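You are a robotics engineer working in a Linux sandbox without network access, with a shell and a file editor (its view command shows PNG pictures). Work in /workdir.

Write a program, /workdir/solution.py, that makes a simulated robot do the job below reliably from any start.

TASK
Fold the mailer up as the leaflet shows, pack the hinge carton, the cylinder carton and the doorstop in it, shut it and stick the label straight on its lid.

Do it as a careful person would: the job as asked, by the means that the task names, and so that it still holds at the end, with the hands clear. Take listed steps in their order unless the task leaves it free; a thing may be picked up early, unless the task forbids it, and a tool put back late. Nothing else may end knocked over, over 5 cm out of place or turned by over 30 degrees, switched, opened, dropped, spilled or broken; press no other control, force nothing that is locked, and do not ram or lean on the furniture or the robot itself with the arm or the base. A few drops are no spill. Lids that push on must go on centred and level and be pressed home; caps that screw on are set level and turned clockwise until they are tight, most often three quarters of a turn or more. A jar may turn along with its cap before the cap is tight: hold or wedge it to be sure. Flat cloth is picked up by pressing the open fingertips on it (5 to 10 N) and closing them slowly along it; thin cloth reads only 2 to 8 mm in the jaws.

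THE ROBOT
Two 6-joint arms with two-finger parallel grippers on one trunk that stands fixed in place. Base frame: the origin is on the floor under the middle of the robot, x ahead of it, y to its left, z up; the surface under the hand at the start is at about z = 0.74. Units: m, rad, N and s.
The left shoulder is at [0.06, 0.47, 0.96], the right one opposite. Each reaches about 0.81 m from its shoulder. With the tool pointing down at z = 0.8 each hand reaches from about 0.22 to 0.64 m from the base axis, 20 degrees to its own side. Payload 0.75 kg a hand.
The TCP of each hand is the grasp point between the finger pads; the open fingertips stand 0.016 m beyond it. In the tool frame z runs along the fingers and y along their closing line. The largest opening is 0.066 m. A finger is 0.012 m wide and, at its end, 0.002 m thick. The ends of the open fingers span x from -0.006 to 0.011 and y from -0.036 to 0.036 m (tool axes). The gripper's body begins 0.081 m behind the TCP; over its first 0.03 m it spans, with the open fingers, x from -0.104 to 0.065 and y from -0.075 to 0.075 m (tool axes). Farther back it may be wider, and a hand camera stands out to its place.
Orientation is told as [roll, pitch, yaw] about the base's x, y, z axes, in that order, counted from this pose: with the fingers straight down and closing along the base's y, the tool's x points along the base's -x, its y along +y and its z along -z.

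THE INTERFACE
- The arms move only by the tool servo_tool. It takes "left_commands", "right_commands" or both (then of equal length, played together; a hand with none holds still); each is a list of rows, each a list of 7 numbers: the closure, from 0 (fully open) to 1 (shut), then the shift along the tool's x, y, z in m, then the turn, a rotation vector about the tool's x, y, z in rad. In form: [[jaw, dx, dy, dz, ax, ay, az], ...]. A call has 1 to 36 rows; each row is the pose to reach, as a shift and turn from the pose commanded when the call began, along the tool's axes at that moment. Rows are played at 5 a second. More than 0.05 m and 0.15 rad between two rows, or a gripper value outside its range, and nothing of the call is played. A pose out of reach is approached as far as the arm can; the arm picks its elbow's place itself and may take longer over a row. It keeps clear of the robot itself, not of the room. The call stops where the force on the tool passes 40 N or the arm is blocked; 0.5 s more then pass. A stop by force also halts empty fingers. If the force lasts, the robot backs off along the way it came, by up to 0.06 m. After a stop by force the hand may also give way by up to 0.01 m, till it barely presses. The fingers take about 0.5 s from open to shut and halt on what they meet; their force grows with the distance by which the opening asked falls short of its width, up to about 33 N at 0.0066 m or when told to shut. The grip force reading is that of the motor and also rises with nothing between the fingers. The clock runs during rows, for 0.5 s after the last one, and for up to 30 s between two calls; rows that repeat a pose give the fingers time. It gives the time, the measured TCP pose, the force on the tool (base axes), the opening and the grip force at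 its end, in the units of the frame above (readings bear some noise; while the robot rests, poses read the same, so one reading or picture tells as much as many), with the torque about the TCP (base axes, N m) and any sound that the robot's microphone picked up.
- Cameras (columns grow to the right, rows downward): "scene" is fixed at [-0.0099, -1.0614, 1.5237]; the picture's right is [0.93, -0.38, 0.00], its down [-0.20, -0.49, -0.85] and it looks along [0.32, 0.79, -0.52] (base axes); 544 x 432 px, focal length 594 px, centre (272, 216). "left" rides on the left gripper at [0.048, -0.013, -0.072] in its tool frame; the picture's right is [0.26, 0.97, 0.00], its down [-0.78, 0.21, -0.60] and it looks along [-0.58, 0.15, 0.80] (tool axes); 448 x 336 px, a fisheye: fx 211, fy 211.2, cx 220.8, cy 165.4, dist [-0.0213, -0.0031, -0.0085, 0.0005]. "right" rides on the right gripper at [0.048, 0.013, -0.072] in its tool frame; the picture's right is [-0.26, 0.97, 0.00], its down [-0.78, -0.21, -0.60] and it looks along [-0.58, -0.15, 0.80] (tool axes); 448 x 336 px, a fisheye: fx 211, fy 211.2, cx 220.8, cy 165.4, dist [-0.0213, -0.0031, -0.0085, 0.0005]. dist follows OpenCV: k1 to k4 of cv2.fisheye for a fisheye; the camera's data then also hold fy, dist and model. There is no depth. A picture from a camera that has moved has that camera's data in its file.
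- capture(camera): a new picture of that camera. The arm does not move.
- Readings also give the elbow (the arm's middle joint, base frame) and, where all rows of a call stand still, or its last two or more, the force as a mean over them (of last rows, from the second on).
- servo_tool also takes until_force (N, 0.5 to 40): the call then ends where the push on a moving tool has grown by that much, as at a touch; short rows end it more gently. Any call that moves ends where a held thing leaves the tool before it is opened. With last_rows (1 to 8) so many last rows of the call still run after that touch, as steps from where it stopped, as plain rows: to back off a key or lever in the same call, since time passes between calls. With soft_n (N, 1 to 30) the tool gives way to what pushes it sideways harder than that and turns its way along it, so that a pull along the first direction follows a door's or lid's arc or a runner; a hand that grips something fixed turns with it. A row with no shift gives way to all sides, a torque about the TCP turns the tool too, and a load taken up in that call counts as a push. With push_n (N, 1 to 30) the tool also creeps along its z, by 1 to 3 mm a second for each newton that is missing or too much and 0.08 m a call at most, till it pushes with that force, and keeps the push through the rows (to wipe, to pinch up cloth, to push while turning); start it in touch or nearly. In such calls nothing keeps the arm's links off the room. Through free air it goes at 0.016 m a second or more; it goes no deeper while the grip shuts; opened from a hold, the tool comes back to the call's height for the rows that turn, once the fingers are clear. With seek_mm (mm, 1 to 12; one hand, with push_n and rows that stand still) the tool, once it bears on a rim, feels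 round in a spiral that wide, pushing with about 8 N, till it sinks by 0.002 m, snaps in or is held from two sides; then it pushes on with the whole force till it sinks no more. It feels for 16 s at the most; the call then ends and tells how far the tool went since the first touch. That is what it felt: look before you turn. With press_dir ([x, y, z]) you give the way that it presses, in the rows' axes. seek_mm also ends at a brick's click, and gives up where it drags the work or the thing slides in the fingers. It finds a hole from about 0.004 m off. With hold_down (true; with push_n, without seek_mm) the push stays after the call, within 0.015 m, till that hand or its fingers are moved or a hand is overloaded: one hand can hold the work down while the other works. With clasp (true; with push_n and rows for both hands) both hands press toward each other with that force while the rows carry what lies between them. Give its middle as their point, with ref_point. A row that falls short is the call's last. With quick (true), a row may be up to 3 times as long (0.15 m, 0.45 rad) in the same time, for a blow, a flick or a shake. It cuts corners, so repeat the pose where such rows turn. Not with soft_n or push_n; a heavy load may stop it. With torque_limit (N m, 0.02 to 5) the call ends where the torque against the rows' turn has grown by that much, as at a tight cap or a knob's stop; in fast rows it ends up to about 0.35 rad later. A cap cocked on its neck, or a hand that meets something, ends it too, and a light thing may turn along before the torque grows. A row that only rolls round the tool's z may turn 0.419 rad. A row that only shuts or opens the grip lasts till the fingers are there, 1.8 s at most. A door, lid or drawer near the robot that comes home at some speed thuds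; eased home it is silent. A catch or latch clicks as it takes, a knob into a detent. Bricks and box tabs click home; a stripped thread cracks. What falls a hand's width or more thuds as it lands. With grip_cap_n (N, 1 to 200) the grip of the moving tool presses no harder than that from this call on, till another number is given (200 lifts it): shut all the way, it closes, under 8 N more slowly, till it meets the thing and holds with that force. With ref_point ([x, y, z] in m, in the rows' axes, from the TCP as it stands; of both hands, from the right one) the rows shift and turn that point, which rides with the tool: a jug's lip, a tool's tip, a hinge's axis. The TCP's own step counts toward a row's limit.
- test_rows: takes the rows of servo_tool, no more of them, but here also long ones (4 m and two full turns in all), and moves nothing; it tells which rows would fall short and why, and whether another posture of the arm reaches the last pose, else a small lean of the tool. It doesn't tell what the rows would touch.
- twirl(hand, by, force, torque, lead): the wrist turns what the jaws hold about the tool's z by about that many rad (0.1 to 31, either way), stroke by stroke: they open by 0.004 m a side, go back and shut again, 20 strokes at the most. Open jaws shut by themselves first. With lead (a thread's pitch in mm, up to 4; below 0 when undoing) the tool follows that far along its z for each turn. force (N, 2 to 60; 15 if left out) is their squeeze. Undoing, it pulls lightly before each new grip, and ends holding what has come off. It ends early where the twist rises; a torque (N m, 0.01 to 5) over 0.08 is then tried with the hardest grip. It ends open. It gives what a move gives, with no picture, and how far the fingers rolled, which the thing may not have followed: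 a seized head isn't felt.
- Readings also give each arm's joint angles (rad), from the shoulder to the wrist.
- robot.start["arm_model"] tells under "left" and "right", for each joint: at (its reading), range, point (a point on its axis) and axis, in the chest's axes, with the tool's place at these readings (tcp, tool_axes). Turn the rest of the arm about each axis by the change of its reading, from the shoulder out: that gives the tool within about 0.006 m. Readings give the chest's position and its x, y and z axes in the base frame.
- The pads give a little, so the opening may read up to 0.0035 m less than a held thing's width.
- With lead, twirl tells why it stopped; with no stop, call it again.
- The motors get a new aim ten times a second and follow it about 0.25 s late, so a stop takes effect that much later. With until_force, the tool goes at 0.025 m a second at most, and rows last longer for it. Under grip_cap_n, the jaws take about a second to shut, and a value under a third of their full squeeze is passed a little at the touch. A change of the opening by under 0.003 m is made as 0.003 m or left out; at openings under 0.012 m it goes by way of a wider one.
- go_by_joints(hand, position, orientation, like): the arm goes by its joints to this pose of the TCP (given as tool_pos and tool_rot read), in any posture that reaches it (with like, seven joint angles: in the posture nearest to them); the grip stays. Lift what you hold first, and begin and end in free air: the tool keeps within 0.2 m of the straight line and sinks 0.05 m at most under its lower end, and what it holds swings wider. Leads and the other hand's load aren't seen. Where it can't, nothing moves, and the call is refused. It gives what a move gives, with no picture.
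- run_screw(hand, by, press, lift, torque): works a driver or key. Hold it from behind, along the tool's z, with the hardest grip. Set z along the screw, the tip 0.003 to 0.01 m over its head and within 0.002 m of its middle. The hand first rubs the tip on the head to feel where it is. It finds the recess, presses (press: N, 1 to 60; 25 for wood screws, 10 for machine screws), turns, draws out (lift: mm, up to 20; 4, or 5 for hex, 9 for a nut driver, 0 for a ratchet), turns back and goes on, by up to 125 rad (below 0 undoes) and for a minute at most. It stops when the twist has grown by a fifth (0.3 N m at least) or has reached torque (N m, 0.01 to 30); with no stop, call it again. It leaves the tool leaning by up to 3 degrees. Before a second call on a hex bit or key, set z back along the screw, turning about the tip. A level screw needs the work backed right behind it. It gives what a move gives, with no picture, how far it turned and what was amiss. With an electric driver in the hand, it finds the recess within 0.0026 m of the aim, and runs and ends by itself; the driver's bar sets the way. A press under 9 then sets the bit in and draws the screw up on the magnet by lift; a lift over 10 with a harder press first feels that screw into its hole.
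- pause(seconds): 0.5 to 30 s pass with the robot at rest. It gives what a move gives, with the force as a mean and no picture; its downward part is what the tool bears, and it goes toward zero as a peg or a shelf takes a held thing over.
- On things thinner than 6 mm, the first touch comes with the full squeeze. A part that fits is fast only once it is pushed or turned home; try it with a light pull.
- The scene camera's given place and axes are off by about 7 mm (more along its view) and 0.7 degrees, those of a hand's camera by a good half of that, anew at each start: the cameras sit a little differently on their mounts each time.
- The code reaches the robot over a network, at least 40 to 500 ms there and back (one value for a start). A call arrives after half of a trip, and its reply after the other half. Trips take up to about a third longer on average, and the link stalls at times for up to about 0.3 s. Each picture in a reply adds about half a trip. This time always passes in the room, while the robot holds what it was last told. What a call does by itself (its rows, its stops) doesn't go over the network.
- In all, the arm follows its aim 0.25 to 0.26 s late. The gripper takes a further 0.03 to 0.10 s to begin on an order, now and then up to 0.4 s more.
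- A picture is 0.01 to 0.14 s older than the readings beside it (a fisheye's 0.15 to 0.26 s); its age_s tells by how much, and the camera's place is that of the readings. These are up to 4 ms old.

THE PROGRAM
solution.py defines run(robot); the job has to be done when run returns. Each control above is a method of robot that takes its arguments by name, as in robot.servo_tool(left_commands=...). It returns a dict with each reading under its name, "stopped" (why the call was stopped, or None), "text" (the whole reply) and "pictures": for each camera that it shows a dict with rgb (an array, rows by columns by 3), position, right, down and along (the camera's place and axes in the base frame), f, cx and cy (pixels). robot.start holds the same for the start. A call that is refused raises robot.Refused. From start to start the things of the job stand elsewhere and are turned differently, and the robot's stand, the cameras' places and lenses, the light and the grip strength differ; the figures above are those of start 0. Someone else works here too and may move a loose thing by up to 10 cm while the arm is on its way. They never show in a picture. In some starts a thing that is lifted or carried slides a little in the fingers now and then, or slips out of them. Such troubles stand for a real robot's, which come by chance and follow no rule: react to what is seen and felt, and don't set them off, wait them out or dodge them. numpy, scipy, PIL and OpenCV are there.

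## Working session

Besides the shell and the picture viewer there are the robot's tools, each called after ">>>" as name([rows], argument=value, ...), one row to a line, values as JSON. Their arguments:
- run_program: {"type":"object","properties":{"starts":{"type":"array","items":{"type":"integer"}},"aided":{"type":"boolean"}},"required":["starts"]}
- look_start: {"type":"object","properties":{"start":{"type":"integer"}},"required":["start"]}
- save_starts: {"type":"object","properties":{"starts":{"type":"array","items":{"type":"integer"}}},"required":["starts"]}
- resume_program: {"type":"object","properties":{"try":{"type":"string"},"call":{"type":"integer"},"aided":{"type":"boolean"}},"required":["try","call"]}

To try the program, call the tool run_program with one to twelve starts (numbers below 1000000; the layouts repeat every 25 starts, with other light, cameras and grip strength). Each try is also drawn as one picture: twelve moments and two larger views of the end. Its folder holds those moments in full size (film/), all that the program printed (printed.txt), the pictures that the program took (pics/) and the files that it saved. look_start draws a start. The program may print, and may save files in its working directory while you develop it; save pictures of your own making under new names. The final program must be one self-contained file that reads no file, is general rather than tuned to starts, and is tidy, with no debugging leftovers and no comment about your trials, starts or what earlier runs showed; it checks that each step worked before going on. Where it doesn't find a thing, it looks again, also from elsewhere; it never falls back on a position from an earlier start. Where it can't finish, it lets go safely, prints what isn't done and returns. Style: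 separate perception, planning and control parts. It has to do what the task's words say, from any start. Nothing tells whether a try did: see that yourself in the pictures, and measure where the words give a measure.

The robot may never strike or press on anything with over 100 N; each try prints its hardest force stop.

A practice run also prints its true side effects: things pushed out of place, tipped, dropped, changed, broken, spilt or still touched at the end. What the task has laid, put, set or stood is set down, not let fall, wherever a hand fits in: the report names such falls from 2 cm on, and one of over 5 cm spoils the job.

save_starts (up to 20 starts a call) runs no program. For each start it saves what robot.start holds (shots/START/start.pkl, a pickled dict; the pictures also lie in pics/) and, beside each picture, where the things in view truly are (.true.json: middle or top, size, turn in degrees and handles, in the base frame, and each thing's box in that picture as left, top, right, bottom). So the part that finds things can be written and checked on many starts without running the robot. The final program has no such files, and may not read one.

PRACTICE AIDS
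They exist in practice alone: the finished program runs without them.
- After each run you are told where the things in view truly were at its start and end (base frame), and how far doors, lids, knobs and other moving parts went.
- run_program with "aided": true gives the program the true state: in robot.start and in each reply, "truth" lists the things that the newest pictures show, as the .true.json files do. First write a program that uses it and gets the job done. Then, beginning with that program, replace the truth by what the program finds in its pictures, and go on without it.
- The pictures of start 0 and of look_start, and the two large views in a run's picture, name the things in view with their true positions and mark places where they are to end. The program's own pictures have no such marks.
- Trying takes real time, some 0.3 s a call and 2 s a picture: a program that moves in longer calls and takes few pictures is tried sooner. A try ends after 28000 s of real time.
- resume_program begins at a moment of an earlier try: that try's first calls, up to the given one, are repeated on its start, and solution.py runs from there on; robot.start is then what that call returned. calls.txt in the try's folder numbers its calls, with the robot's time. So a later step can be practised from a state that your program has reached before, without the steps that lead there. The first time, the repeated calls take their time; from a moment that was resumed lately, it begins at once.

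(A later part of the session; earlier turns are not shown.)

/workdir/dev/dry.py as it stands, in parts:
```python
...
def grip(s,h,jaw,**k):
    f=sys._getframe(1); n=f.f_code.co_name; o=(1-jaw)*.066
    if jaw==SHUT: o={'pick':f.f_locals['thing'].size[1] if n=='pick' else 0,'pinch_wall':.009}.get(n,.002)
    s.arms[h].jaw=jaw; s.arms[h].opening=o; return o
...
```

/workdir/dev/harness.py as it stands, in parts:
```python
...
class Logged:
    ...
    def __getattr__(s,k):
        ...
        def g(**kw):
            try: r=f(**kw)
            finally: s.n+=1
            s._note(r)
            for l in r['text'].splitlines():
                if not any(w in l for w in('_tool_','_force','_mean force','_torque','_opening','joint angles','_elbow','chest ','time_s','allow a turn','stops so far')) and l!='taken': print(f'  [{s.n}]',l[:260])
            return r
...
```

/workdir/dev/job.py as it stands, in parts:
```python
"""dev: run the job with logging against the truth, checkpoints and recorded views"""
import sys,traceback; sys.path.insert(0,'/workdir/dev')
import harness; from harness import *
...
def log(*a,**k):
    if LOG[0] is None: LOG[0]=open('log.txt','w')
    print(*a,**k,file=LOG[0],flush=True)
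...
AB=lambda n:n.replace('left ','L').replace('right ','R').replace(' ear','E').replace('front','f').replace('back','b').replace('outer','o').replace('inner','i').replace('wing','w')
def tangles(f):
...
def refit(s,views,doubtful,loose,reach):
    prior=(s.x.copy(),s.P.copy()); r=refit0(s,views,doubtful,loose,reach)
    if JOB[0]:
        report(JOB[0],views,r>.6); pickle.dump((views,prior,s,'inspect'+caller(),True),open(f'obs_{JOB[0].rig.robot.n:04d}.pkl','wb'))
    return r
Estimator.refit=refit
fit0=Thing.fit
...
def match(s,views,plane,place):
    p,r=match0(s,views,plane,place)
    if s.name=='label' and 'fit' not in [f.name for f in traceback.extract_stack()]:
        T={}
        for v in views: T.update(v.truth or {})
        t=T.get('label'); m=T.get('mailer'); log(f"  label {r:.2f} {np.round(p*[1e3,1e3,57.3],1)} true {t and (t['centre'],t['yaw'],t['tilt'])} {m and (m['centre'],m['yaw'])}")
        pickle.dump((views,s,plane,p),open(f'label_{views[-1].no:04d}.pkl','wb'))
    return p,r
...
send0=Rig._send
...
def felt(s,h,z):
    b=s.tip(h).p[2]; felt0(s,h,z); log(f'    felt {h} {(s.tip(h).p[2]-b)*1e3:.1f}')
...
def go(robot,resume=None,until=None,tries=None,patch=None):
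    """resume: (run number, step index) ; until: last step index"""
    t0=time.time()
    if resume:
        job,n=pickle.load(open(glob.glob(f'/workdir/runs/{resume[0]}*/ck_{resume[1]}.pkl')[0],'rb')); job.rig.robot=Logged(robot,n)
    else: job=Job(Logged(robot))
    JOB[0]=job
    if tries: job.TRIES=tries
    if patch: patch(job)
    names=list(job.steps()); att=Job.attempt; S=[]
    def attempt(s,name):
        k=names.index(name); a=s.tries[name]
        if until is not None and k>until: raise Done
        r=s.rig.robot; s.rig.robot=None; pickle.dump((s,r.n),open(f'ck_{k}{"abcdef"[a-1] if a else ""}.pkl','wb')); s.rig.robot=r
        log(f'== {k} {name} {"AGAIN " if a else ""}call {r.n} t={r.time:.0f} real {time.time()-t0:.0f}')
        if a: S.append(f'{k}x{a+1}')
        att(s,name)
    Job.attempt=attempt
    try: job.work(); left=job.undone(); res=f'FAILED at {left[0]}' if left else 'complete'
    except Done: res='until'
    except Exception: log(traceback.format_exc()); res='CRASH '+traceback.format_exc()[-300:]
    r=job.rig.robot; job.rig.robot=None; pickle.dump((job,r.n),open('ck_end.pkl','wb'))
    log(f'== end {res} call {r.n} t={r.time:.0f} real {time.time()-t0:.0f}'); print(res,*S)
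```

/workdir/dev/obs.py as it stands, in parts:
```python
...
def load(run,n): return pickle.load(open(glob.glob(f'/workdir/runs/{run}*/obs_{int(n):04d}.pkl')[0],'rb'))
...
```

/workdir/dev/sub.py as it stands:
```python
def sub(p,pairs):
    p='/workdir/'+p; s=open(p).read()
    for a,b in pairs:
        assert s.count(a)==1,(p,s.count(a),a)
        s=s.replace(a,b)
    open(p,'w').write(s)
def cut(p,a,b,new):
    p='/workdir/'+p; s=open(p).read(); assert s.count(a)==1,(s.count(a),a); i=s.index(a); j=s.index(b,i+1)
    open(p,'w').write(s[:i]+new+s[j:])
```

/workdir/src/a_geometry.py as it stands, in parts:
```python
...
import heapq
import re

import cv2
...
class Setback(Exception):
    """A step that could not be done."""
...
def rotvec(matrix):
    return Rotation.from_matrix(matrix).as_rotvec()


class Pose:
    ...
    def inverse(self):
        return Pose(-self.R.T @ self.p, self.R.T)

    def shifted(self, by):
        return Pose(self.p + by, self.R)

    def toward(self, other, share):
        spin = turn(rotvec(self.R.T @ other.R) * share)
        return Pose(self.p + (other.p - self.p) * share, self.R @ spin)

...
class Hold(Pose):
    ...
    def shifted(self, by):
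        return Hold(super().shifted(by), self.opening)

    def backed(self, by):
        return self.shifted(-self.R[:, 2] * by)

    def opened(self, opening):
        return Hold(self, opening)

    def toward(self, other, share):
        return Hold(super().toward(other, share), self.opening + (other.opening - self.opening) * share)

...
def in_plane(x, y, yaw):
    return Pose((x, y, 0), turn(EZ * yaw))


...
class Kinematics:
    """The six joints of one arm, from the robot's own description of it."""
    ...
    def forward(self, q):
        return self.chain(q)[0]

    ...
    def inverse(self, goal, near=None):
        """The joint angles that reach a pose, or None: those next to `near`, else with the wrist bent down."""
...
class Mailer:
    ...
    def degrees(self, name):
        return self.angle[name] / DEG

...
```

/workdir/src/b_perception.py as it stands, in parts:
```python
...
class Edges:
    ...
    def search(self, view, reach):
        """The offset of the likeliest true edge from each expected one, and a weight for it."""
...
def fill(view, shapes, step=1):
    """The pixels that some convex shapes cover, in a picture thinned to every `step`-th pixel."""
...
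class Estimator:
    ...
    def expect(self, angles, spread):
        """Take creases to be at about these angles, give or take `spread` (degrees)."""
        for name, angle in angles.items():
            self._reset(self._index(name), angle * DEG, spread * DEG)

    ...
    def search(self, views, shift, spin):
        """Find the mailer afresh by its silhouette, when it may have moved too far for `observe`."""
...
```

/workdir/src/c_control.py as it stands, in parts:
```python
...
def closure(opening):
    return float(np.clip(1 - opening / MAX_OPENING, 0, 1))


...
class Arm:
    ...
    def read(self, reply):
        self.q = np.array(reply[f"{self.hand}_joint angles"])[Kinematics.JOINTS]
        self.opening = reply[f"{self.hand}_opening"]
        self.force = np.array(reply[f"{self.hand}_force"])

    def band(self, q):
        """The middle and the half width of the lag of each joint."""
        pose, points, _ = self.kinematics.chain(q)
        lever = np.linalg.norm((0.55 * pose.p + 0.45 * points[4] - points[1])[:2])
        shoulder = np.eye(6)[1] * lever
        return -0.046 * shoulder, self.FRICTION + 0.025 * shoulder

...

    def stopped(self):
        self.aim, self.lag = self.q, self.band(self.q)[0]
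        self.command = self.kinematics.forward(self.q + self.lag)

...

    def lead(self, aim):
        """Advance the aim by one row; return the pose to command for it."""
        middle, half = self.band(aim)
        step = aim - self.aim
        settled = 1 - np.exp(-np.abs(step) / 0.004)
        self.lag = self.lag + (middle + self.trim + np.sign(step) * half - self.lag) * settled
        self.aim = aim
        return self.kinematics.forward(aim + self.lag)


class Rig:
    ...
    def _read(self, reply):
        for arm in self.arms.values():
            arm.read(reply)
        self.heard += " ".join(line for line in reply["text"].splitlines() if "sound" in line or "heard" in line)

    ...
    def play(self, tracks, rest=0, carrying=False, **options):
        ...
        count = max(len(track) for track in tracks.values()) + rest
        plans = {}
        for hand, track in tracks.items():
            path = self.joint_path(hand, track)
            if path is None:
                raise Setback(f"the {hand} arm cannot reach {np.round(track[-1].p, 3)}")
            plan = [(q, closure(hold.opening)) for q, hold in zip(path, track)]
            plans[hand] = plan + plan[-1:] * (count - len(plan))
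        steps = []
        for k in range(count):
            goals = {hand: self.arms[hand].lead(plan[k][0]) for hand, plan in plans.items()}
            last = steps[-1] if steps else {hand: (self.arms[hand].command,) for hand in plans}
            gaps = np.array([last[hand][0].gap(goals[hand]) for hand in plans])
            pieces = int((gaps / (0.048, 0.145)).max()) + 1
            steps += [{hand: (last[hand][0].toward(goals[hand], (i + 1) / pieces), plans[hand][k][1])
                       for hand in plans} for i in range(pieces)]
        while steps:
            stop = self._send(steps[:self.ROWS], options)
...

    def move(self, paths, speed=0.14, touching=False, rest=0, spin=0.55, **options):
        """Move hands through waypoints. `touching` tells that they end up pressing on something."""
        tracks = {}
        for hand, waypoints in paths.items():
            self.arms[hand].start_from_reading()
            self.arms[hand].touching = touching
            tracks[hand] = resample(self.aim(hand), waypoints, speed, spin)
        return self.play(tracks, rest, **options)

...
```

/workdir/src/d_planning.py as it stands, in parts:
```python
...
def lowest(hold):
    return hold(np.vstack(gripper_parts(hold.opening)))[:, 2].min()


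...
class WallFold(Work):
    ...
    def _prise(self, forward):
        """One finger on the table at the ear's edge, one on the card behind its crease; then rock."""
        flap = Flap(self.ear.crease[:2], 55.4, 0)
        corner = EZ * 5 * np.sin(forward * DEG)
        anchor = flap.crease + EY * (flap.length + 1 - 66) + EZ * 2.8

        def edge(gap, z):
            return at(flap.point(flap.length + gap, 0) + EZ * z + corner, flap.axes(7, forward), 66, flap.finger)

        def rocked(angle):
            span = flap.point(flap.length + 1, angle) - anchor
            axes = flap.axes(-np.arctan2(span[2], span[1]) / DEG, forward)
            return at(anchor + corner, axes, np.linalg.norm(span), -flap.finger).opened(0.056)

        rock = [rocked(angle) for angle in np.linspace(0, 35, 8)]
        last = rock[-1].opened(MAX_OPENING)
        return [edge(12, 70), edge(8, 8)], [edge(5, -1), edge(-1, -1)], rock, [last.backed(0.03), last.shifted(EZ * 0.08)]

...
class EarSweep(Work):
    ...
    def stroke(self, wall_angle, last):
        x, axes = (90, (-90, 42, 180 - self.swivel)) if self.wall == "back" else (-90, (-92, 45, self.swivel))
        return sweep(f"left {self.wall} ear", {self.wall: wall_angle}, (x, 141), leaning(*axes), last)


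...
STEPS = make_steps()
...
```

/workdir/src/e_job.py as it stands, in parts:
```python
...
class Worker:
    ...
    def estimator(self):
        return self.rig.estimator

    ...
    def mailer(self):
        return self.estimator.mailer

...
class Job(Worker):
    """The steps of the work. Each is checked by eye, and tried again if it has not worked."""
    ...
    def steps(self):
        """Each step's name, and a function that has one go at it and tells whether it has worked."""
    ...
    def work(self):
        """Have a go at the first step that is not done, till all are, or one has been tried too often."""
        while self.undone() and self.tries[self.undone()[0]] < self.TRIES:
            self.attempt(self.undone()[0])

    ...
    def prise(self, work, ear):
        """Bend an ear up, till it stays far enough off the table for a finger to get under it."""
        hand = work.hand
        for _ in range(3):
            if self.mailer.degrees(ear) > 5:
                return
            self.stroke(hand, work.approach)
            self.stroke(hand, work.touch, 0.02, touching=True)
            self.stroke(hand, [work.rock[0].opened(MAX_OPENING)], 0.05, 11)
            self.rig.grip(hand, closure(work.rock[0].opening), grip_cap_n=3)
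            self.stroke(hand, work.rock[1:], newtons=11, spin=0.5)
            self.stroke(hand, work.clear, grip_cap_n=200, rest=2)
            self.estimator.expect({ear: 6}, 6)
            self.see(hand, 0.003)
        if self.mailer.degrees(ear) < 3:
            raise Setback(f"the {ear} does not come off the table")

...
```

```bash
cd /workdir; python - <<'E'
import re
s=open('dev/harness.py').read()
old="if not any(w in l for w in('_tool_','_force','_mean force','_torque','_opening','joint angles','_elbow','chest ','time_s','allow a turn','stops so far')) and l!='taken': print(f'  [{s.n}]',l[:260])"
new="if not (re.match(r'(left|right)_[a-z_ ]+:|chest |time_s',l) or 'allow a turn' in l or 'stops so far' in l or l=='taken'): print(f'  [{s.n}]',l[:300])"
assert old in s
s=s.replace(old,new); s='import re\n'+s if 'import re' not in s else s
open('dev/harness.py','w').write(s)
s=open('dev/job.py').read()
s=s.replace("""    return r
Rig._send=send""","""    for k in HANDS:
        if k not in steps[0]:
            z=s.tip(k).p.copy()
            if k in LAST and np.linalg.norm(z-LAST[k])>.0015: log(f'    {s.robot.n} idle {k} moved {np.round((z-LAST[k])*1e3)} Fz{s.arms[k].force[2]:.0f}')
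        LAST[k]=s.tip(k).p.copy()
    return r
LAST={}
def peek(job,tag,cams=('scene','left','right')):
    r=job.rig.robot; r.fresh={}
    for c in cams: cv2.imwrite(f'peek_{tag}_{c}.png',np.asarray(r.capture(camera=c)['pictures'][c]['rgb'])[...,::-1])
    m=r.fresh.get('mailer'); log(f'  PEEK {tag}',m and (m['centre'],m['yaw']+90,m['tilt']),' '.join(f'{AB(k)}={v:.0f}' for k,v in tangles(r.fresh).items() if abs(v)>1))
Rig._send=send""")
open('dev/job.py','w').write(s)
E
head -5 dev/harness.py
cat > solution.py <<'E'
import sys; sys.path.insert(0,'/workdir/dev')
from job import *
def patch(job):
    s0=Rig._send
    def send(s,steps,options,resume=True):
        r=s0(s,steps,options,resume); log('      F',np.round(s.arms['left'].force),np.round(s.arms['right'].force)); return r
    Rig._send=send
    def prise(s,work,ear):
        hand=work.hand
        s.stroke(hand, work.approach)
        s.stroke(hand, work.touch, 0.02, touching=True)
        s.stroke(hand, [work.rock[0].opened(MAX_OPENING)], 0.05, 11)
        f=s.rig.robot._r.servo_tool; R=s.rig.robot._r
        s.rig.grip(hand, closure(work.rock[0].opening), grip_cap_n=3)
        raise Done
    Job.prise=prise
    n0=Logged._note
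    def note(s,r):
        n0(s,r)
        if s.n>=124: log('TEXT',r['text'].replace('\n',' / '))
    Logged._note=note
def run(robot): go(robot,resume=('071_start23',2),until=2,tries=1,patch=patch)
E
```

```text
import re
import sys, os, glob, pickle, time, types
import numpy as np, cv2
def build():
    return ''.join(open(f).read() for f in sorted(glob.glob('/workdir/src/[a-z]_*.py')))
```

>>> resume_program(try="071_start23", call=89, aided=true)

```text
start 23: the program ran to its end; ended at 251 s after 36 calls; force stops 0; side effects: order box front is still touched; order box left front ear is still touched; order box right inner is still touched; picture: runs/072_start23/film.png
truly, at the start (base frame, m): mailer middle [0.292, 0.033, 0.741], turned -85.0 degrees; hinge carton middle [0.344, 0.369, 0.749], turned -12.0 degrees; mailer inside top [0.296, 0.033, 0.743], turned -85.0 degrees; cylinder carton middle [0.491, 0.395, 0.75], turned -175.0 degrees; doorstop middle [0.325, 0.457, 0.75], turned 150.0 degrees; label middle [0.312, -0.274, 0.815], turned -121.0 degrees; mailer front wall middle [0.199, 0.024, 0.741], turned to 0.0 degrees (shut 90.0, open 0.0); mailer back wall middle [0.385, 0.041, 0.741], turned to -0.0 degrees (shut 90.0, open 0.0); mailer right outer wall middle [0.304, -0.102, 0.741], turned to 0.0 degrees (shut 90.0, open 0.0); mailer right front ear middle [0.212, -0.103, 0.741], turned to -0.0 degrees (shut 90.0, open 0.0); mailer right back ear middle [0.395, -0.086, 0.741], turned to 0.0 degrees (shut 90.0, open 0.0); mailer right wall top middle [0.308, -0.136, 0.741], turned to 0.0 degrees (shut 90.0, open 0.0); mailer left outer wall middle [0.279, 0.167, 0.741], turned to 0.0 degrees (shut 90.0, open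 0.0); mailer left front ear middle [0.188, 0.151, 0.741], turned to -0.0 degrees (shut 90.0, open 0.0); mailer left back ear middle [0.371, 0.168, 0.741], turned to 0.0 degrees (shut 90.0, open 0.0); mailer right inner wall middle [0.311, -0.171, 0.741], turned to 0.0 degrees (shut 90.0, open 0.0)
truly, at the end (base frame, m): mailer middle [0.353, 0.129, 0.742], turned -89.0 degrees; hinge carton middle [0.431, 0.519, 0.749], turned 121.0 degrees; cylinder carton middle [0.548, 0.446, 0.75], turned -29.0 degrees; doorstop middle [0.247, 0.487, 0.75], turned 150.0 degrees; label middle [0.312, -0.274, 0.815], turned -121.0 degrees; mailer left front ear middle [0.259, 0.255, 0.742], turned to 0.0 degrees (shut 90.0, open 0.0); mailer right inner wall middle [0.356, -0.075, 0.741], turned to 0.2 degrees (shut 90.0, open 0.0); mailer right wall top middle [0.355, -0.041, 0.741], turned to -0.1 degrees (shut 90.0, open 0.0); mailer right outer wall middle [0.355, -0.006, 0.742], turned to -0.0 degrees (shut 90.0, open 0.0); mailer left outer wall middle [0.35, 0.264, 0.742], turned to 0.0 degrees (shut 90.0, open 0.0); mailer right back ear middle [0.431, 0.003, 0.768], turned to -1.4 degrees (shut 90.0, open 0.0); mailer left wall top middle [0.35, 0.299, 0.742], turned to -0.1 degrees (shut 90.0, open 0.0); mailer right front ear middle [0.263, 0.0, 0.742], turned to 1.1 degrees (shut 90.0, open 0.0); mailer left inner wall middle [0.349, 0.333, 0.742], turned to 0.1 degrees (shut 90.0, open 0.0); mailer front wall middle [0.26, 0.128, 0.742], turned to -0.0 degrees (shut 90.0, open 0.0); mailer left back ear middle [0.426, 0.258, 0.768], turned to 1.6 degrees (shut 90.0, open 0.0)
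truly, parts that move: mailer front wall turns from 90 (shut) to 0 (open) degrees: 0 at the start, 0 to 0 on the way, -0 at the end; mailer back wall turns from 90 (shut) to 0 (open) degrees: -0 at the start, -0 to 61.2 on the way, 61.2 at the end; mailer right outer wall turns from 90 (shut) to 0 (open) degrees: 0 at the start, 0 to 2.2 on the way, -0 at the end; mailer right front ear turns from 90 (shut) to 0 (open) degrees: -0 at the start, -0 to 1.4 on the way, 1.1 at the end; mailer right back ear turns from 90 (shut) to 0 (open) degrees: 0 at the start, -4.1 to 1 on the way, -1.4 at the end; mailer right wall top turns from 90 (shut) to 0 (open) degrees: 0 at the start, -0.1 to 0.7 on the way, -0.1 at the end; mailer left outer wall turns from 90 (shut) to 0 (open) degrees: 0 at the start, -0.3 to 0.1 on the way, 0 at the end; mailer left front ear turns from 90 (shut) to 0 (open) degrees: -0 at the start, -0 to -0 on the way, 0 at the end
until
```

```bash
cd /workdir; tail -14 runs/072_start23/log.txt | cut -c1-1100
```

```text
      F [ 1. -0. -4.] [ -8. -11.  16.]
      F [ 2. -1.  5.] [-6. -9. 14.]
  [121] fold_wall:401<attempt:173 l 0.85 [355. 126.  -0.] d[ 3. -3. -1.] b=65/61 lid=2? LbE=4?
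    122 fold_wall:403<attempt:173 l at[-93. 130.  14.] off[ 2. -0.  2.] o63.6 Fz4
      F [ 4. -2.  4.] [-6. -8. 14.]
    123 fold_wall:403<attempt:173 l at[-95. 129.   5.] off[-0.  7.  2.] o65.6 Fz19
      F [-9. 18. 19.] [-5. -7. 14.]
TEXT time_s: 248.6 / left_tool_pos: [0.2619, 0.2612, 0.7584] / left_tool_rot: [-0.035, 0.026, 0.079] / left_force: [-10.7, 16.4, 22.6] / left_wrist_torque: [-0.69, -0.03, -0.06] / left_opening: 0.0618 / left_gripper_force: 0.1 / left_joint angles: [0.771, 0.325, 0.0, 2.346, 0.098, 0.464, 0.763] / left_elbow: [0.1689, 0.364, 1.225] / right_tool_pos: [0.3556, -0.0602, 0.7593] / right_tool_rot: [-0.028, 0.096, -1.658] / right_force: [-4.6, -8.2, 13.8] / right_wrist_torque: [-0.26, 0.53, 0.15] / right_opening: 0.066 / right_gripper_force: 0.2 / right_joint angles: [0.916, 0.763, 0.0, 1.443, 0.099, 0.873, 2.51] / right_elbow: [0.2119, -0.272, 1.1358] / left joints allow a turn about the tool's z of: [3.84, -2.269] / chest position: [-0.0004, -0.0002, 0.9599] / chest axes: [[1.0, 0.0, 0.0005], [0.0, 1.0, 0.0001], [-0.0005, -0.0001, 1.0]]
    124 fold_wall:403<attempt:173 l at[-94. 127.   3.] off[1. 4. 4.] o61.8 Fz23
      F [-11.  16.  23.] [-5. -8. 14.]
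TEXT time_s: 250.7 / left_tool_pos: [0.2623, 0.26, 0.7586] / left_tool_rot: [-0.033, 0.027, 0.07] / left_force: [-11.0, 15.5, 26.4] / left_mean force: [-10.19, 14.92, 24.45] / left_wrist_torque: [-0.77, -0.1, -0.05] / left_opening: 0.0591 / left_gripper_force: 3.1 / left_joint angles: [0.775, 0.326, 0.0, 2.339, 0.094, 0.471, 0.761] / left_elbow: [0.1691, 0.363, 1.2251] / right_tool_pos: [0.3557, -0.0602, 0.7593] / right_tool_rot: [-0.03, 0.098, -1.656] / right_force: [-5.8, -8.5, 16.2] / right_mean force: [-5.45, -7.97, 15.76] / right_wrist_torque: [-0.12, 0.48, 0.14] / right_opening: 0.066 / right_gripper_force: 0.0 / right_joint angles: [0.916, 0.763, 0.0, 1.442, 0.101, 0.873, 2.508] / right_elbow: [0.2129, -0.272, 1.1359] / left joints allow a turn about the tool's z of: [3.84, -2.269] / chest position: [-0.0005, -0.0001, 0.9599] / chest axes: [[1.0, 0.0, 0.0006], [0.0, 1.0, 0.0], [-0.0006, 0.0, 1.0]]
    125 fold_wall:403<attempt:173 l at[-94. 126.   3.] off[1. 2. 5.] o59.1 Fz26
      F [-11.  16.  26.] [-6. -8. 16.]
== end until call 125 t=251 real 60
```

```bash
cd /workdir; cat dev/sub.py; python - <<'E'
import sys; sys.path.insert(0,'dev')
from sub import *
cut('src/c_control.py','    def stopped(self):','    def lead(self, aim):','''    def slackened(self):
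        """The robot has dropped its command for one that keeps the arm where it is."""
        self.command = self.kinematics.forward(self.q + self.band(self.q)[0])

    def stopped(self):
        self.aim, self.lag = self.q, self.band(self.q)[0]
        self.slackened()

    def arrived(self):
        """Learn from where a free move ended. A wide miss means that the command is not the one in mind."""
        if self.kinematics.forward(self.aim).gap(self.kinematics.forward(self.q))[0] > 9 * MM:
            self.aim, self.command = self.q, self.kinematics.forward(self.q + self.lag)
        self.trim = self.trim + 0.25 * (self.aim - self.q).clip(-0.01, 0.01)

''')
cut('src/c_control.py','        steps = []\n        for k in range(count):','    def move(self, paths','''        steps = [{hand: (self.arms[hand].lead(plan[k][0]), plan[k][1]) for hand, plan in plans.items()}
                 for k in range(count)]
        ends = {hand: (self.arms[hand].aim, self.arms[hand].lag) for hand in plans}
        while steps:
            steps = self._spread(steps)
            stop = self._send(steps[:self.ROWS], options)
            if stop and (carrying or "left the tool" not in stop):
                return stop
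            row = re.search(r"row (\\d+)", stop or "")
            steps = steps[int(row.group(1)) if row else self.ROWS:] or steps[-1:] * bool(stop)
        for hand, end in ends.items():
            arm = self.arms[hand]
            arm.aim, arm.lag = end
            if not arm.touching and count > 3:
                arm.arrived()
        return None

    def _spread(self, goals):
        """Steps through some goals, from the poses now commanded, none longer than a row may be."""
        steps = []
        for goal in goals:
            last = {hand: steps[-1][hand][0] if steps else self.arms[hand].command for hand in goal}
            gaps = np.array([last[hand].gap(pose) for hand, (pose, _) in goal.items()])
            pieces = int((gaps / (0.048, 0.145)).max()) + 1
            steps += [{hand: (last[hand].toward(pose, (k + 1) / pieces), jaw) for hand, (pose, jaw) in goal.items()}
                      for k in range(pieces)]
        return steps

    def _call(self, steps, options):
        commands = {}
        for hand in steps[0]:
            moves = [(self.arms[hand].command.inverse() @ step[hand][0], step[hand][1]) for step in steps]
            commands[f"{hand}_commands"] = [[float(jaw), *move.p.tolist(), *rotvec(move.R).tolist()]
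                                            for move, jaw in moves]
        try:
            reply = self.robot.servo_tool(**commands, **options)
        except self.robot.Refused as refusal:
            for hand in steps[0]:
                self.arms[hand].aim = self.arms[hand].q
            raise Setback(f"a move was refused: {refusal}") from None
        for hand, (pose, jaw) in steps[-1].items():
            self.arms[hand].command, self.arms[hand].jaw = pose, jaw
        self._read(reply)
        return reply

    def _send(self, steps, options):
        """Make one call. A stop slackens the idle hand too, which then has to bear down again."""
        reply = self._call(steps, options)
        stop = reply["stopped"] or ("out of reach" if "out of reach" in reply["text"] else None)
        for arm in self.arms.values():
            if arm.hand in steps[0]:
                if stop:
                    arm.stopped()
            elif reply["stopped"]:
                self._restore(arm)
        return stop

    def _restore(self, arm):
        wanted = arm.command
        for _ in range(3):
            arm.slackened()
            steps = [{arm.hand: (arm.command.toward(wanted, share), arm.jaw)} for share in (0.5, 1)]
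            if not self._call(self._spread(steps), {})["stopped"]:
                return
        arm.stopped()

''')
sub('src/d_planning.py',[("""        return [edge(12, 70), edge(8, 8)], [edge(5, -1), edge(-1, -1)], rock, [last.backed(0.03), last.shifted(EZ * 0.08)]""",
"""        return ([edge(12, 70), edge(8, 8)], [edge(7, -1.4), edge(6, -0.6), edge(-1.5, -0.6)], rock,
                [last.backed(0.03), last.shifted(EZ * 0.08)])""")])
E
python - <<'E'
import sys; sys.path.insert(0,'/workdir/dev')
from job import *
for w in ('back','front'):
    W=STEPS[w][0]
    print(w,[round(lowest(h)*1e3,1) for h in W.approach+W.touch+W.rock])
E
```

```text
def sub(p,pairs):
    p='/workdir/'+p; s=open(p).read()
    for a,b in pairs:
        assert s.count(a)==1,(p,s.count(a),a)
        s=s.replace(a,b)
    open(p,'w').write(s)
def cut(p,a,b,new):
    p='/workdir/'+p; s=open(p).read(); assert s.count(a)==1,(s.count(a),a); i=s.index(a); j=s.index(b,i+1)
    open(p,'w').write(s[:i]+new+s[j:])
back [np.float64(69.8), np.float64(7.8), np.float64(-1.6), np.float64(-0.8), np.float64(-0.8), np.float64(0.1), np.float64(2.9), np.float64(3.1), np.float64(3.3), np.float64(3.5), np.float64(3.7), np.float64(3.8), np.float64(3.9)]
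front [np.float64(69.8), np.float64(7.8), np.float64(-1.6), np.float64(-0.8), np.float64(-0.8), np.float64(0.1), np.float64(2.9), np.float64(3.1), np.float64(3.3), np.float64(3.5), np.float64(3.6), np.float64(3.7), np.float64(3.7)]
```

```bash
cd /workdir; python - <<'E'
import sys; sys.path.insert(0,'dev')
from sub import *
sub('src/d_planning.py',[("[edge(7, -1.4), edge(6, -0.6), edge(-1.5, -0.6)]","[edge(7, 0), edge(6, 0.9), edge(-1.5, 0.9)]")])
sub('src/e_job.py',[("""            if self.mailer.degrees(ear) > 5:
                return
            self.stroke(hand, work.approach)
            self.stroke(hand, work.touch, 0.02, touching=True)
""","""            if self.mailer.degrees(ear) + self.mailer.degrees(work.wall) / 2 > 6.5:
                return
            self.stroke(hand, work.approach)
            self.stroke(hand, work.touch[:1], 0.02, 5)
            self.rig.felt(hand, TABLE_Z)
            self.stroke(hand, work.touch[1:], 0.02, touching=True)
"""),("self.estimator.expect({ear: 6}, 6)","self.estimator.expect({ear: 5}, 8)")])
s=open('dev/job.py').read()
s=s.replace("""def send(s,steps,options,resume=True):
    r=send0(s,steps,options,resume)""","""def send(s,steps,options):
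    r=send0(s,steps,options)""")
s=s.replace("""    if resume:
        job,n=pickle.load(open(glob.glob(f'/workdir/runs/{resume[0]}*/ck_{resume[1]}.pkl')[0],'rb')); job.rig.robot=Logged(robot,n)
""","""    if resume:
        c=[pickle.load(open(glob.glob(f'/workdir/runs/{a}/ck_{b}.pkl')[0],'rb')) for a,b in (resume if isinstance(resume,list) else [resume])]
        job,n=min(c,key=lambda j:sum(np.abs(np.array(robot.start[h+'_joint angles'])[Kinematics.JOINTS]-j[0].rig.arms[h].q).sum() for h in HANDS)); job.rig.robot=Logged(robot,n)
""")
open('dev/job.py','w').write(s)
E
cat > solution.py <<'E'
import sys; sys.path.insert(0,'/workdir/dev')
from job import *
def patch(job):
    st=Job.stroke
    def stroke(s,hand,holds,*a,**k):
        st(s,hand,holds,*a,**k)
        if s.mailer.degrees('left outer')>20:
            if hand=='right' and len(holds)==8: peek(s,'clamped')
            if hand=='left' and len(holds)==3 and holds[-1].p[2]>.12: peek(s,'released'); raise Done
    Job.stroke=stroke
def run(robot): go(robot,resume=[('071_start9',7),('071_start4',7),('071_start21',7)],until=7,tries=1,patch=patch)
E
```

```text
(no output)
```

>>> resume_program(try="071_start9", call=188, aided=true)

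```text
start 9: the program ran to its end; ended at 438 s after 42 calls; force stops 0; side effects: order box right front ear is still touched; order box right back ear is still touched; picture: runs/073_start9/film.png
truly, at the start (base frame, m): mailer middle [0.326, -0.016, 0.741], turned -95.0 degrees; hinge carton middle [0.356, 0.308, 0.749], turned -58.0 degrees; mailer inside top [0.33, -0.016, 0.743], turned -95.0 degrees; cylinder carton middle [0.521, 0.357, 0.75], turned -33.0 degrees; doorstop middle [0.579, 0.247, 0.75], turned -162.0 degrees; label middle [0.619, -0.258, 0.815], turned -78.0 degrees; mailer left inner wall middle [0.345, 0.188, 0.741], turned to 0.0 degrees (shut 90.0, open 0.0); mailer left wall top middle [0.342, 0.154, 0.741], turned to 0.0 degrees (shut 90.0, open 0.0); mailer left outer wall middle [0.339, 0.119, 0.741], turned to 0.0 degrees (shut 90.0, open 0.0); mailer right outer wall middle [0.314, -0.15, 0.741], turned to 0.0 degrees (shut 90.0, open 0.0); mailer right front ear middle [0.223, -0.134, 0.741], turned to -0.0 degrees (shut 90.0, open 0.0); mailer front wall middle [0.234, -0.007, 0.741], turned to 0.0 degrees (shut 90.0, open 0.0); mailer left front ear middle [0.247, 0.12, 0.741], turned to -0.0 degrees (shut 90.0, open 0.0); mailer right wall top middle [0.31, -0.185, 0.741], turned to 0.0 degrees (shut 90.0, open 0.0); mailer left back ear middle [0.43, 0.103, 0.741], turned to 0.0 degrees (shut 90.0, open 0.0); mailer right back ear middle [0.406, -0.151, 0.741], turned to 0.0 degrees (shut 90.0, open 0.0)
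truly, at the end (base frame, m): mailer middle [0.37, 0.0, 0.742], turned -93.0 degrees; hinge carton middle [0.351, 0.431, 0.749], turned 0.0 degrees; mailer inside top [0.374, 0.0, 0.743], turned -93.0 degrees; cylinder carton middle [0.521, 0.357, 0.75], turned -33.0 degrees; doorstop middle [0.579, 0.247, 0.75], turned -162.0 degrees; label middle [0.619, -0.258, 0.815], turned -78.0 degrees; mailer right back ear middle [0.398, -0.103, 0.771], turned to 85.6 degrees (shut 90.0, open 0.0); mailer right front ear middle [0.327, -0.1, 0.775], turned to 85.5 degrees (shut 90.0, open 0.0); mailer right outer wall middle [0.363, -0.135, 0.742], turned to 0.1 degrees (shut 90.0, open 0.0); mailer right lid wing middle [0.422, -0.118, 0.865], turned to 1.2 degrees (shut 90.0, open 0.0); mailer right wall top middle [0.361, -0.169, 0.742], turned to 0.1 degrees (shut 90.0, open 0.0); mailer back wall middle [0.431, -0.003, 0.773], turned to 91.5 degrees (shut 90.0, open 0.0); mailer front wall middle [0.305, 0.004, 0.773], turned to 83.3 degrees (shut 90.0, open 0.0); mailer left front ear middle [0.338, 0.106, 0.775], turned to 82.7 degrees (shut 90.0, open 0.0); mailer lid middle [0.429, -0.003, 0.864], turned to -0.6 degrees (shut 90.0, open 0.0); mailer right inner wall middle [0.359, -0.204, 0.742], turned to 0.3 degrees (shut 90.0, open 0.0)
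truly, parts that move: mailer left inner wall turns from 90 (shut) to 0 (open) degrees: 0 at the start, -0.1 to 9.3 on the way, 1.2 at the end; mailer left wall top turns from 90 (shut) to 0 (open) degrees: 0 at the start, -0.2 to 10.1 on the way, 1.2 at the end; mailer left outer wall turns from 90 (shut) to 0 (open) degrees: 0 at the start, 0 to 80.1 on the way, 32.4 at the end; mailer right outer wall turns from 90 (shut) to 0 (open) degrees: 0 at the start, -0.8 to 2 on the way, 0.1 at the end; mailer right front ear turns from 90 (shut) to 0 (open) degrees: -0 at the start, -2.7 to 169.1 on the way, 85.5 at the end; mailer front wall turns from 90 (shut) to 0 (open) degrees: 0 at the start, -0.6 to 89.4 on the way, 83.3 at the end; mailer left front ear turns from 90 (shut) to 0 (open) degrees: -0 at the start, -28.6 to 163.5 on the way, 82.7 at the end; mailer right wall top turns from 90 (shut) to 0 (open) degrees: 0 at the start, -0.2 to 0.8 on the way, 0.1 at the end
until
```

```bash
cd /workdir/runs/073_start9; tail -9 log.txt | cut -c1-200; python - <<'E'
import cv2,numpy as np
ims=[]
for t in ('clamped','released'):
    s=cv2.imread(f'peek_{t}_scene.png'); s=cv2.resize(s[130:270,170:357],(598,448),interpolation=cv2.INTER_CUBIC)
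    ims.append(np.hstack([s]+[cv2.resize(cv2.imread(f'peek_{t}_{c}.png'),(598,448)) for c in ('left','right')]))
cv2.imwrite('/tmp/o.png',np.vstack(ims))
E
```

```text
    215 idle left moved [ 1. -1.  2.] Fz-2
    216 idle right moved [-0. -1. -2.] Fz3
  [217] pinch_front:439<roll_left_side:481 l 0.88 [374.  -5.  -3.] d[ 2. -4.  0.] f=66 b=46 lid=-3 LfE=86/83 LbE=84? Lo=38 RfE=87 RbE=86
    220 pinch_front:442<roll_left_side:481 l at[-64.  57.  38.] off[ 2. -0.  1.] o2.2 Fz2
    221 roll_left_side:482<attempt:173 l at[-63.  56.  37.] off[-2. -1.  3.] o2.2 Fz5
    223 roll_left_side:484<attempt:173 r at[ -0. -76.  55.] off[-1.  4.  6.] o3.2 Fz8
  PEEK clamped ([0.37, 0.0, 0.741], -3.0, 0) RbE=86 RfE=86 LfE=84 f=89 Rw=1 Lo=32 LbE=87 b=91
  PEEK released ([0.37, 0.0, 0.742], -3.0, 0) RbE=86 RfE=86 Rw=1 b=92 f=83 LfE=83
== end until call 230 t=437 real 70
```

View /tmp/o.png

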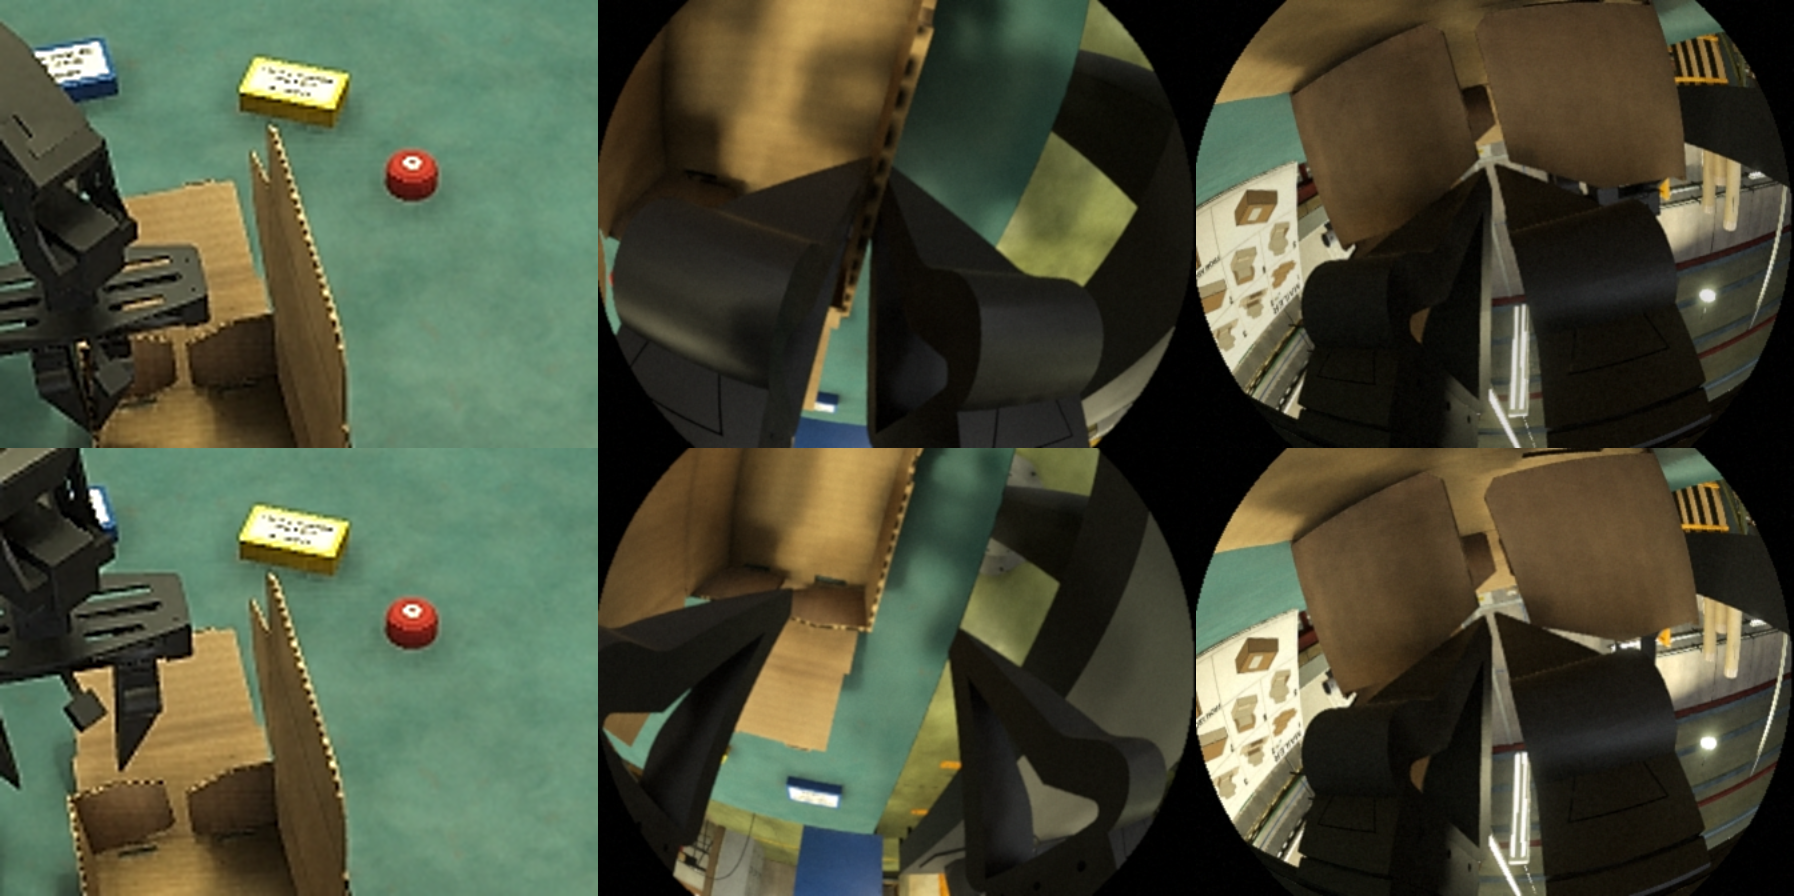

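```bash
cd /workdir; sed -n '/^class Estimator/,$p' src/b_perception.py; sed -n '/^def leaning/,/^class/p' src/a_geometry.py; python - <<'E'
import sys; sys.path.insert(0,'/workdir/dev')
from job import *
for run,n in (('071_start21',480),('071_start21',511),('071_start13',493),('071_start10',542),('071_start10',556),('071_start21',524)):
    views,s,plane,p=pickle.load(open(f'/workdir/runs/{run}/label_{n:04d}.pkl','rb')); v=views[0]
    if n==480: p=np.zeros(3)
    m=fill(v,[(plane@in_plane(*p))(s.foot*.8)])>0
    print(run,n,m.sum(),[np.percentile(x[m],(20,50,80)).round(2) for x in (v.bright,v.redness,v.yellowness)],np.median(v.bright[v.table]))
E
```

```text
class Estimator:
    """A Kalman filter over the mailer's shape and the errors of the arms' and cameras' readings."""

    SHAPE = 3 + len(HINGES)
    ARM_SPREAD = np.r_[np.array([1, 0.8, 0.8, 2.5, 2.5, 2.5]) * DEG,       # joint offsets
                       np.array([2, 2, 5]) * MM,                            # the arm's foot
                       np.array([1, 1, 3]) * MM,                            # the gripper on the wrist
                       np.full(3, 3 * MM), np.full(3, 0.35 * DEG)]          # the camera on the gripper
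    SCENE_SPREAD = np.r_[np.full(3, 8 * MM), np.full(3, 0.7 * DEG)]
    JITTER = np.r_[np.full(3, 0.8 * MM), np.full(3, 0.2 * DEG)]
    # Silhouettes of the open fingers as (x, z) in mm from the TCP: the camera's side, the far side.
    FINGERS = ([(28, -34), (10, 15.7), (0, 15.9), (-1.9, -39.7)],
               [(21.7, -22.4), (9.6, 16), (0.2, 16), (-9, -22)])

    def __init__(self, kinematics):
        self.kinematics = kinematics
        n, m = self.SHAPE, len(self.ARM_SPREAD)
        self.part = {"left": slice(n, n + m), "right": slice(n + m, n + 2 * m),
                     "scene": slice(n + 2 * m, n + 2 * m + 6)}
        spread = np.r_[0.03, 0.03, 0.1, np.full(len(HINGES), 1e-3),
                       self.ARM_SPREAD, self.ARM_SPREAD, self.SCENE_SPREAD]
        self.x, self.P = np.zeros(len(spread)), np.diag(spread ** 2)

    @staticmethod
    def shape(x):
        return Mailer(x[:3], zip(HINGES, x[3:]))

    @property
    def mailer(self):
        return self.shape(self.x)

    def _index(self, name):
        return 3 + HINGES.index(name)

    def doubt(self, name):
        """The standard deviation of a crease's angle, in degrees."""
        k = self._index(name)
        return np.sqrt(self.P[k, k]) / DEG

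    def _reset(self, k, value, spread):
        self.P[k, :] = self.P[:, k] = 0
        self.x[k], self.P[k, k] = value, spread ** 2

    def expect(self, angles, spread):
        """Take creases to be at about these angles, give or take `spread` (degrees)."""
        for name, angle in angles.items():
            self._reset(self._index(name), angle * DEG, spread * DEG)

    def expect_place(self, place, shift, spin):
        for k, spread in enumerate((shift, shift, spin)):
            self._reset(k, place[k], spread)

    def loosen(self, shift=0.0, spin=0.0, creases=None):
        """Allow for the mailer having slid, and for creases having moved (by degrees)."""
        self.P[[0, 1, 2], [0, 1, 2]] += np.array([shift, shift, spin]) ** 2
        for name, spread in (creases or {}).items():
            self.P[self._index(name), self._index(name)] += (spread * DEG) ** 2

    def fix_calibration(self):
        self.P[self.SHAPE:, :] = self.P[:, self.SHAPE:] = 0

    def raise_arm(self, hand, by):
        """Correct the height of a hand's fingertips, leaving its camera where it was."""
        e = self.x[self.part[hand]]
        e[11] -= by
        e[14] += by

    def tool(self, hand, q):
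        """Where the TCP truly is at these joint readings."""
        e = self.x[self.part[hand]]
        return self.kinematics[hand].forward(q + e[:6]).shifted(e[6:9]) @ Pose(e[9:12])

    def tip(self, hand, q):
        return self.tool(hand, q) @ Pose(TIP)

    def joints_for(self, hand, tip, near=None):
        """The joint readings at which the fingertips truly take a pose, or None."""
        e = self.x[self.part[hand]]
        goal = tip.shifted(-e[6:9]) @ Pose(-TIP - e[9:12])
        q = self.kinematics[hand].inverse(goal, None if near is None else near + e[:6])
        return None if q is None else q - e[:6]

    def postures(self, hand, p, R):
        """As joints_for, for arrays of fingertip poses, whether in reach or not."""
        e = self.x[self.part[hand]]
        return self.kinematics[hand].postures(p - e[6:9] - R @ (TIP + e[9:12]), R) - e[:6]

    def _mount(self, view):
        """A hand camera's pose on its gripper."""
        e = self.x[self.part[view.name]]
        told = self.kinematics[view.name].forward(view.joints[view.name]).inverse() @ view.told
        return Pose(told.p + e[12:15], turn(e[15:18]) @ told.R)

    def place(self, view):
        """Set a view's camera pose; return how that pose depends on the state."""
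        part = self.part[view.name]
        e, slopes = self.x[part], np.zeros((6, len(self.x)))
        if view.name == "scene":
            view.pose = Pose(view.told.p + e[:3], turn(e[3:]) @ view.told.R)
            slopes[:, part] = np.eye(6)
        else:
            q = view.joints[view.name]
            tool = self.tool(view.name, q)
            view.pose = tool @ self._mount(view)
            joints = self.kinematics[view.name].jacobian(q + e[:6], view.pose.p - e[6:9])
            both = np.kron(np.eye(2), tool.R)
            slopes[:, part] = np.hstack([joints, np.eye(6)[:, :3], both[:, :3], both])
        view.hide_grippers({hand: self.tip(hand, view.joints[hand]) for hand in HANDS})
        return slopes

    def fit_fingers(self, views):
        """Find how a hand camera sits on its mount, from its pictures of the open fingers."""
        view = views[0]
        image = gaussian_filter(np.max([v.rgb.max(2) for v in views], 0).clip(0, 130), 0.6)
        shifts = np.mgrid[-22:22.1:0.5, -22:22.1:0.5].reshape(2, -1).T
        for outline, side in zip(self.FINGERS, (-SIDE[view.name], SIDE[view.name])):
            mount = self._mount(view)
            corners = np.array([(x, side * 32.7, z) for x, z in outline]) * MM
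            pixels = view.lens.project(mount.inverse()(corners))
            points, normals = [], []
            for a, b in zip(pixels[:-1], pixels[1:]):
                length, along = np.linalg.norm(b - a), unit(b - a)
                normal = np.array([-along[1], along[0]])
                normal *= np.sign(normal @ (a + b - pixels[0] - pixels[-1]))
                for point in a + np.arange(1.5, length - 1, 1.5)[:, None] * along:
                    if np.linalg.norm(point - pixels[1]) < 35:
                        points.append(point)
                        normals.append(normal)
            places, normals = shifts[:, None] + np.array(points), np.array(normals) * 0.7
            shift = shifts[(sample(image, places + normals) - sample(image, places - normals)).mean(1).argmax()]
            end = corners[1:3].mean(0)
            H, first = np.zeros((2, len(self.x))), self.part[view.name].start + 12
            for k, d in enumerate(np.eye(6) * 1e-5):
                moved = Pose(mount.p + d[:3], turn(d[3:]) @ mount.R)
                H[:, first + k] = (view.lens.project(moved.inverse()(end))
                                   - view.lens.project(mount.inverse()(end))) / 1e-5
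            gain = self.P @ H.T @ np.linalg.inv(H @ self.P @ H.T + np.eye(2) * 0.6 ** 2)
            self.x, self.P = self.x + gain @ shift, self.P - gain @ H @ self.P

    def observe(self, view, start=None):
        """Fit the mailer to a view. Return the share of its expected outline that was found.
        `start` is a first guess of the camera's error, as a shift and a turn."""
        n = self.SHAPE
        A = np.vstack([np.eye(len(self.x))[:n], self.place(view)])
        S = A @ self.P @ A.T + np.diag(np.r_[np.full(n, 1e-10), self.JITTER ** 2])
        prior, camera = np.linalg.inv(S), view.pose
        z, fitted = np.zeros(n + 6), S
        if start is not None:
            z[n:] = start
        for loose in (1.0, 0.6, 0.35, 0.2, 0.1, 0.0, 0.0):
            mailer = self.shape(self.x[:n] + z[:n])
            view.pose = Pose(camera.p + z[n:n + 3], turn(z[n + 3:]) @ camera.R)
            edges = Edges(mailer, view)
            if len(edges.index) < 12:
                view.pose = camera
                return 0.0
            J = edges.slopes(mailer, view)
            spread = np.sqrt(((J @ (S * loose ** 2 + fitted * (loose < 1))) * J).sum(1))
            reach = (2.5 * spread + 2.5).clip(0, 8 + 24 * loose)
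            offset, weight = edges.search(view, reach)
            scale, step = np.maximum(reach / 4, 0.8), np.zeros(n + 6)
            for _ in range(6):
                miss = offset - J @ step
                w = weight / (1 + (miss / scale / 1.5) ** 2) ** 2 / (2.5 * scale) ** 2
                fitted = np.linalg.inv(J.T @ (J * w[:, None]) + prior)
                step = fitted @ (J.T @ (w * offset) - prior @ z)
            z = z + step
        self.edges, self.found = edges, (weight > 0.2) & (np.abs(miss) < 1.6)
        share = self.found[edges.outline].sum() / (edges.outline.sum() + 5)
        if share > 0.4:
            gain = self.P @ A.T @ prior
            self.x, self.P = self.x + gain @ z, self.P - gain @ (S - fitted) @ gain.T
        else:
            view.pose = camera
        return share

    def search(self, views, shift, spin):
        """Find the mailer afresh by its silhouette, when it may have moved too far for `observe`."""
        shape = Mailer((0, 0, 0), self.mailer.angle)
        outlines = [outline - EZ * TABLE_Z for outline in shape.outlines()]

        def overlap(place):
            base = on_table(*place)
            return sum(view.overlap([base(outline) for outline in outlines]) for view in views)

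        self.expect_place(climb(overlap, self.x[:3], np.array([shift, shift, spin]), 8, 36), 6 * MM, 2 * DEG)

    def scan(self, views, name, angles):
        """Try a crease at several angles (degrees), and keep the one that the views bear out best."""
        def likeness(angle):
            mailer, total = self.mailer.folded({name: angle}), 0.0
            for view in views:
                edges = Edges(mailer, view, RIM.moved_by[:, HINGES.index(name)])
                total += (edges.strength(view, np.arange(-2.5, 2.6, 0.5)).max(1) - 0.3).sum()
                total += view.overlap(mailer.outlines()) / 60
            return total

        self.expect({name: max(angles, key=likeness)}, 4)

    def refit(self, views, doubtful, loose, reach):
        """Fit the mailer anew after it has been handled, and may have slid by up to `reach`. `doubtful` lists the
        angles that some creases may have; `loose` names those that may have given a little. Return the share found."""
        self.search(views, reach, reach * 6)
        self.loosen(creases={**dict.fromkeys(loose, 6), **dict.fromkeys(doubtful, 12)})
        for view in views:
            self.observe(view)
        for name, angles in doubtful.items():
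            self.scan(views, name, angles)
        self.loosen(0.003, DEG, dict.fromkeys(loose, 3))
        return np.mean([self.observe(view) for view in views])

    def observe_flat(self, view):
        """As observe, for the flat blank and a camera whose pose may still be far off."""
        self.place(view)
        x, y, yaw = self.x[:3]
        seen, _ = match_blank([view], yaw + np.arange(-10, 11, 2.5) * DEG, within((x, y), 0.06))
        fix = on_table(x, y, yaw) @ on_table(*seen).inverse()
        return self.observe(view, np.r_[fix(view.pose.p) - view.pose.p, rotvec(fix.R)])


def leaning(heading, tilt, looking):
    """Tool axes with the fingers tilted from straight down toward `heading` (all in degrees)."""
    ahead = turn(EZ * heading * DEG) @ EX
    return turn(np.cross(ahead, EZ) * tilt * DEG) @ turn(EZ * looking * DEG) @ TOOL_DOWN


class Kinematics:
071_start21 480 841 [array([162.5, 198.9, 210.7]), array([0., 0., 0.]), array([0.1, 0.1, 0.1])] 101.29126
071_start21 511 765 [array([172.9, 224.5, 245.8]), array([0., 0., 0.]), array([0.1, 0.1, 0.1])] 118.82524
071_start13 493 712 [array([225.4, 248.3, 254.3]), array([-0.,  0.,  0.]), array([0., 0., 0.])] 153.7101
071_start10 542 1990 [array([145.8, 181.7, 241.5]), array([-0., -0., -0.]), array([0.1, 0.1, 0.1])] 120.679596
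071_start10 556 972 [array([224.2, 250.3, 253.8]), array([-0., -0., -0.]), array([-0.,  0.,  0.])] 155.61386
071_start21 524 939 [array([224.3, 252.5, 254.8]), array([0., 0., 0.]), array([0. , 0. , 0.1])] 118.7298
```

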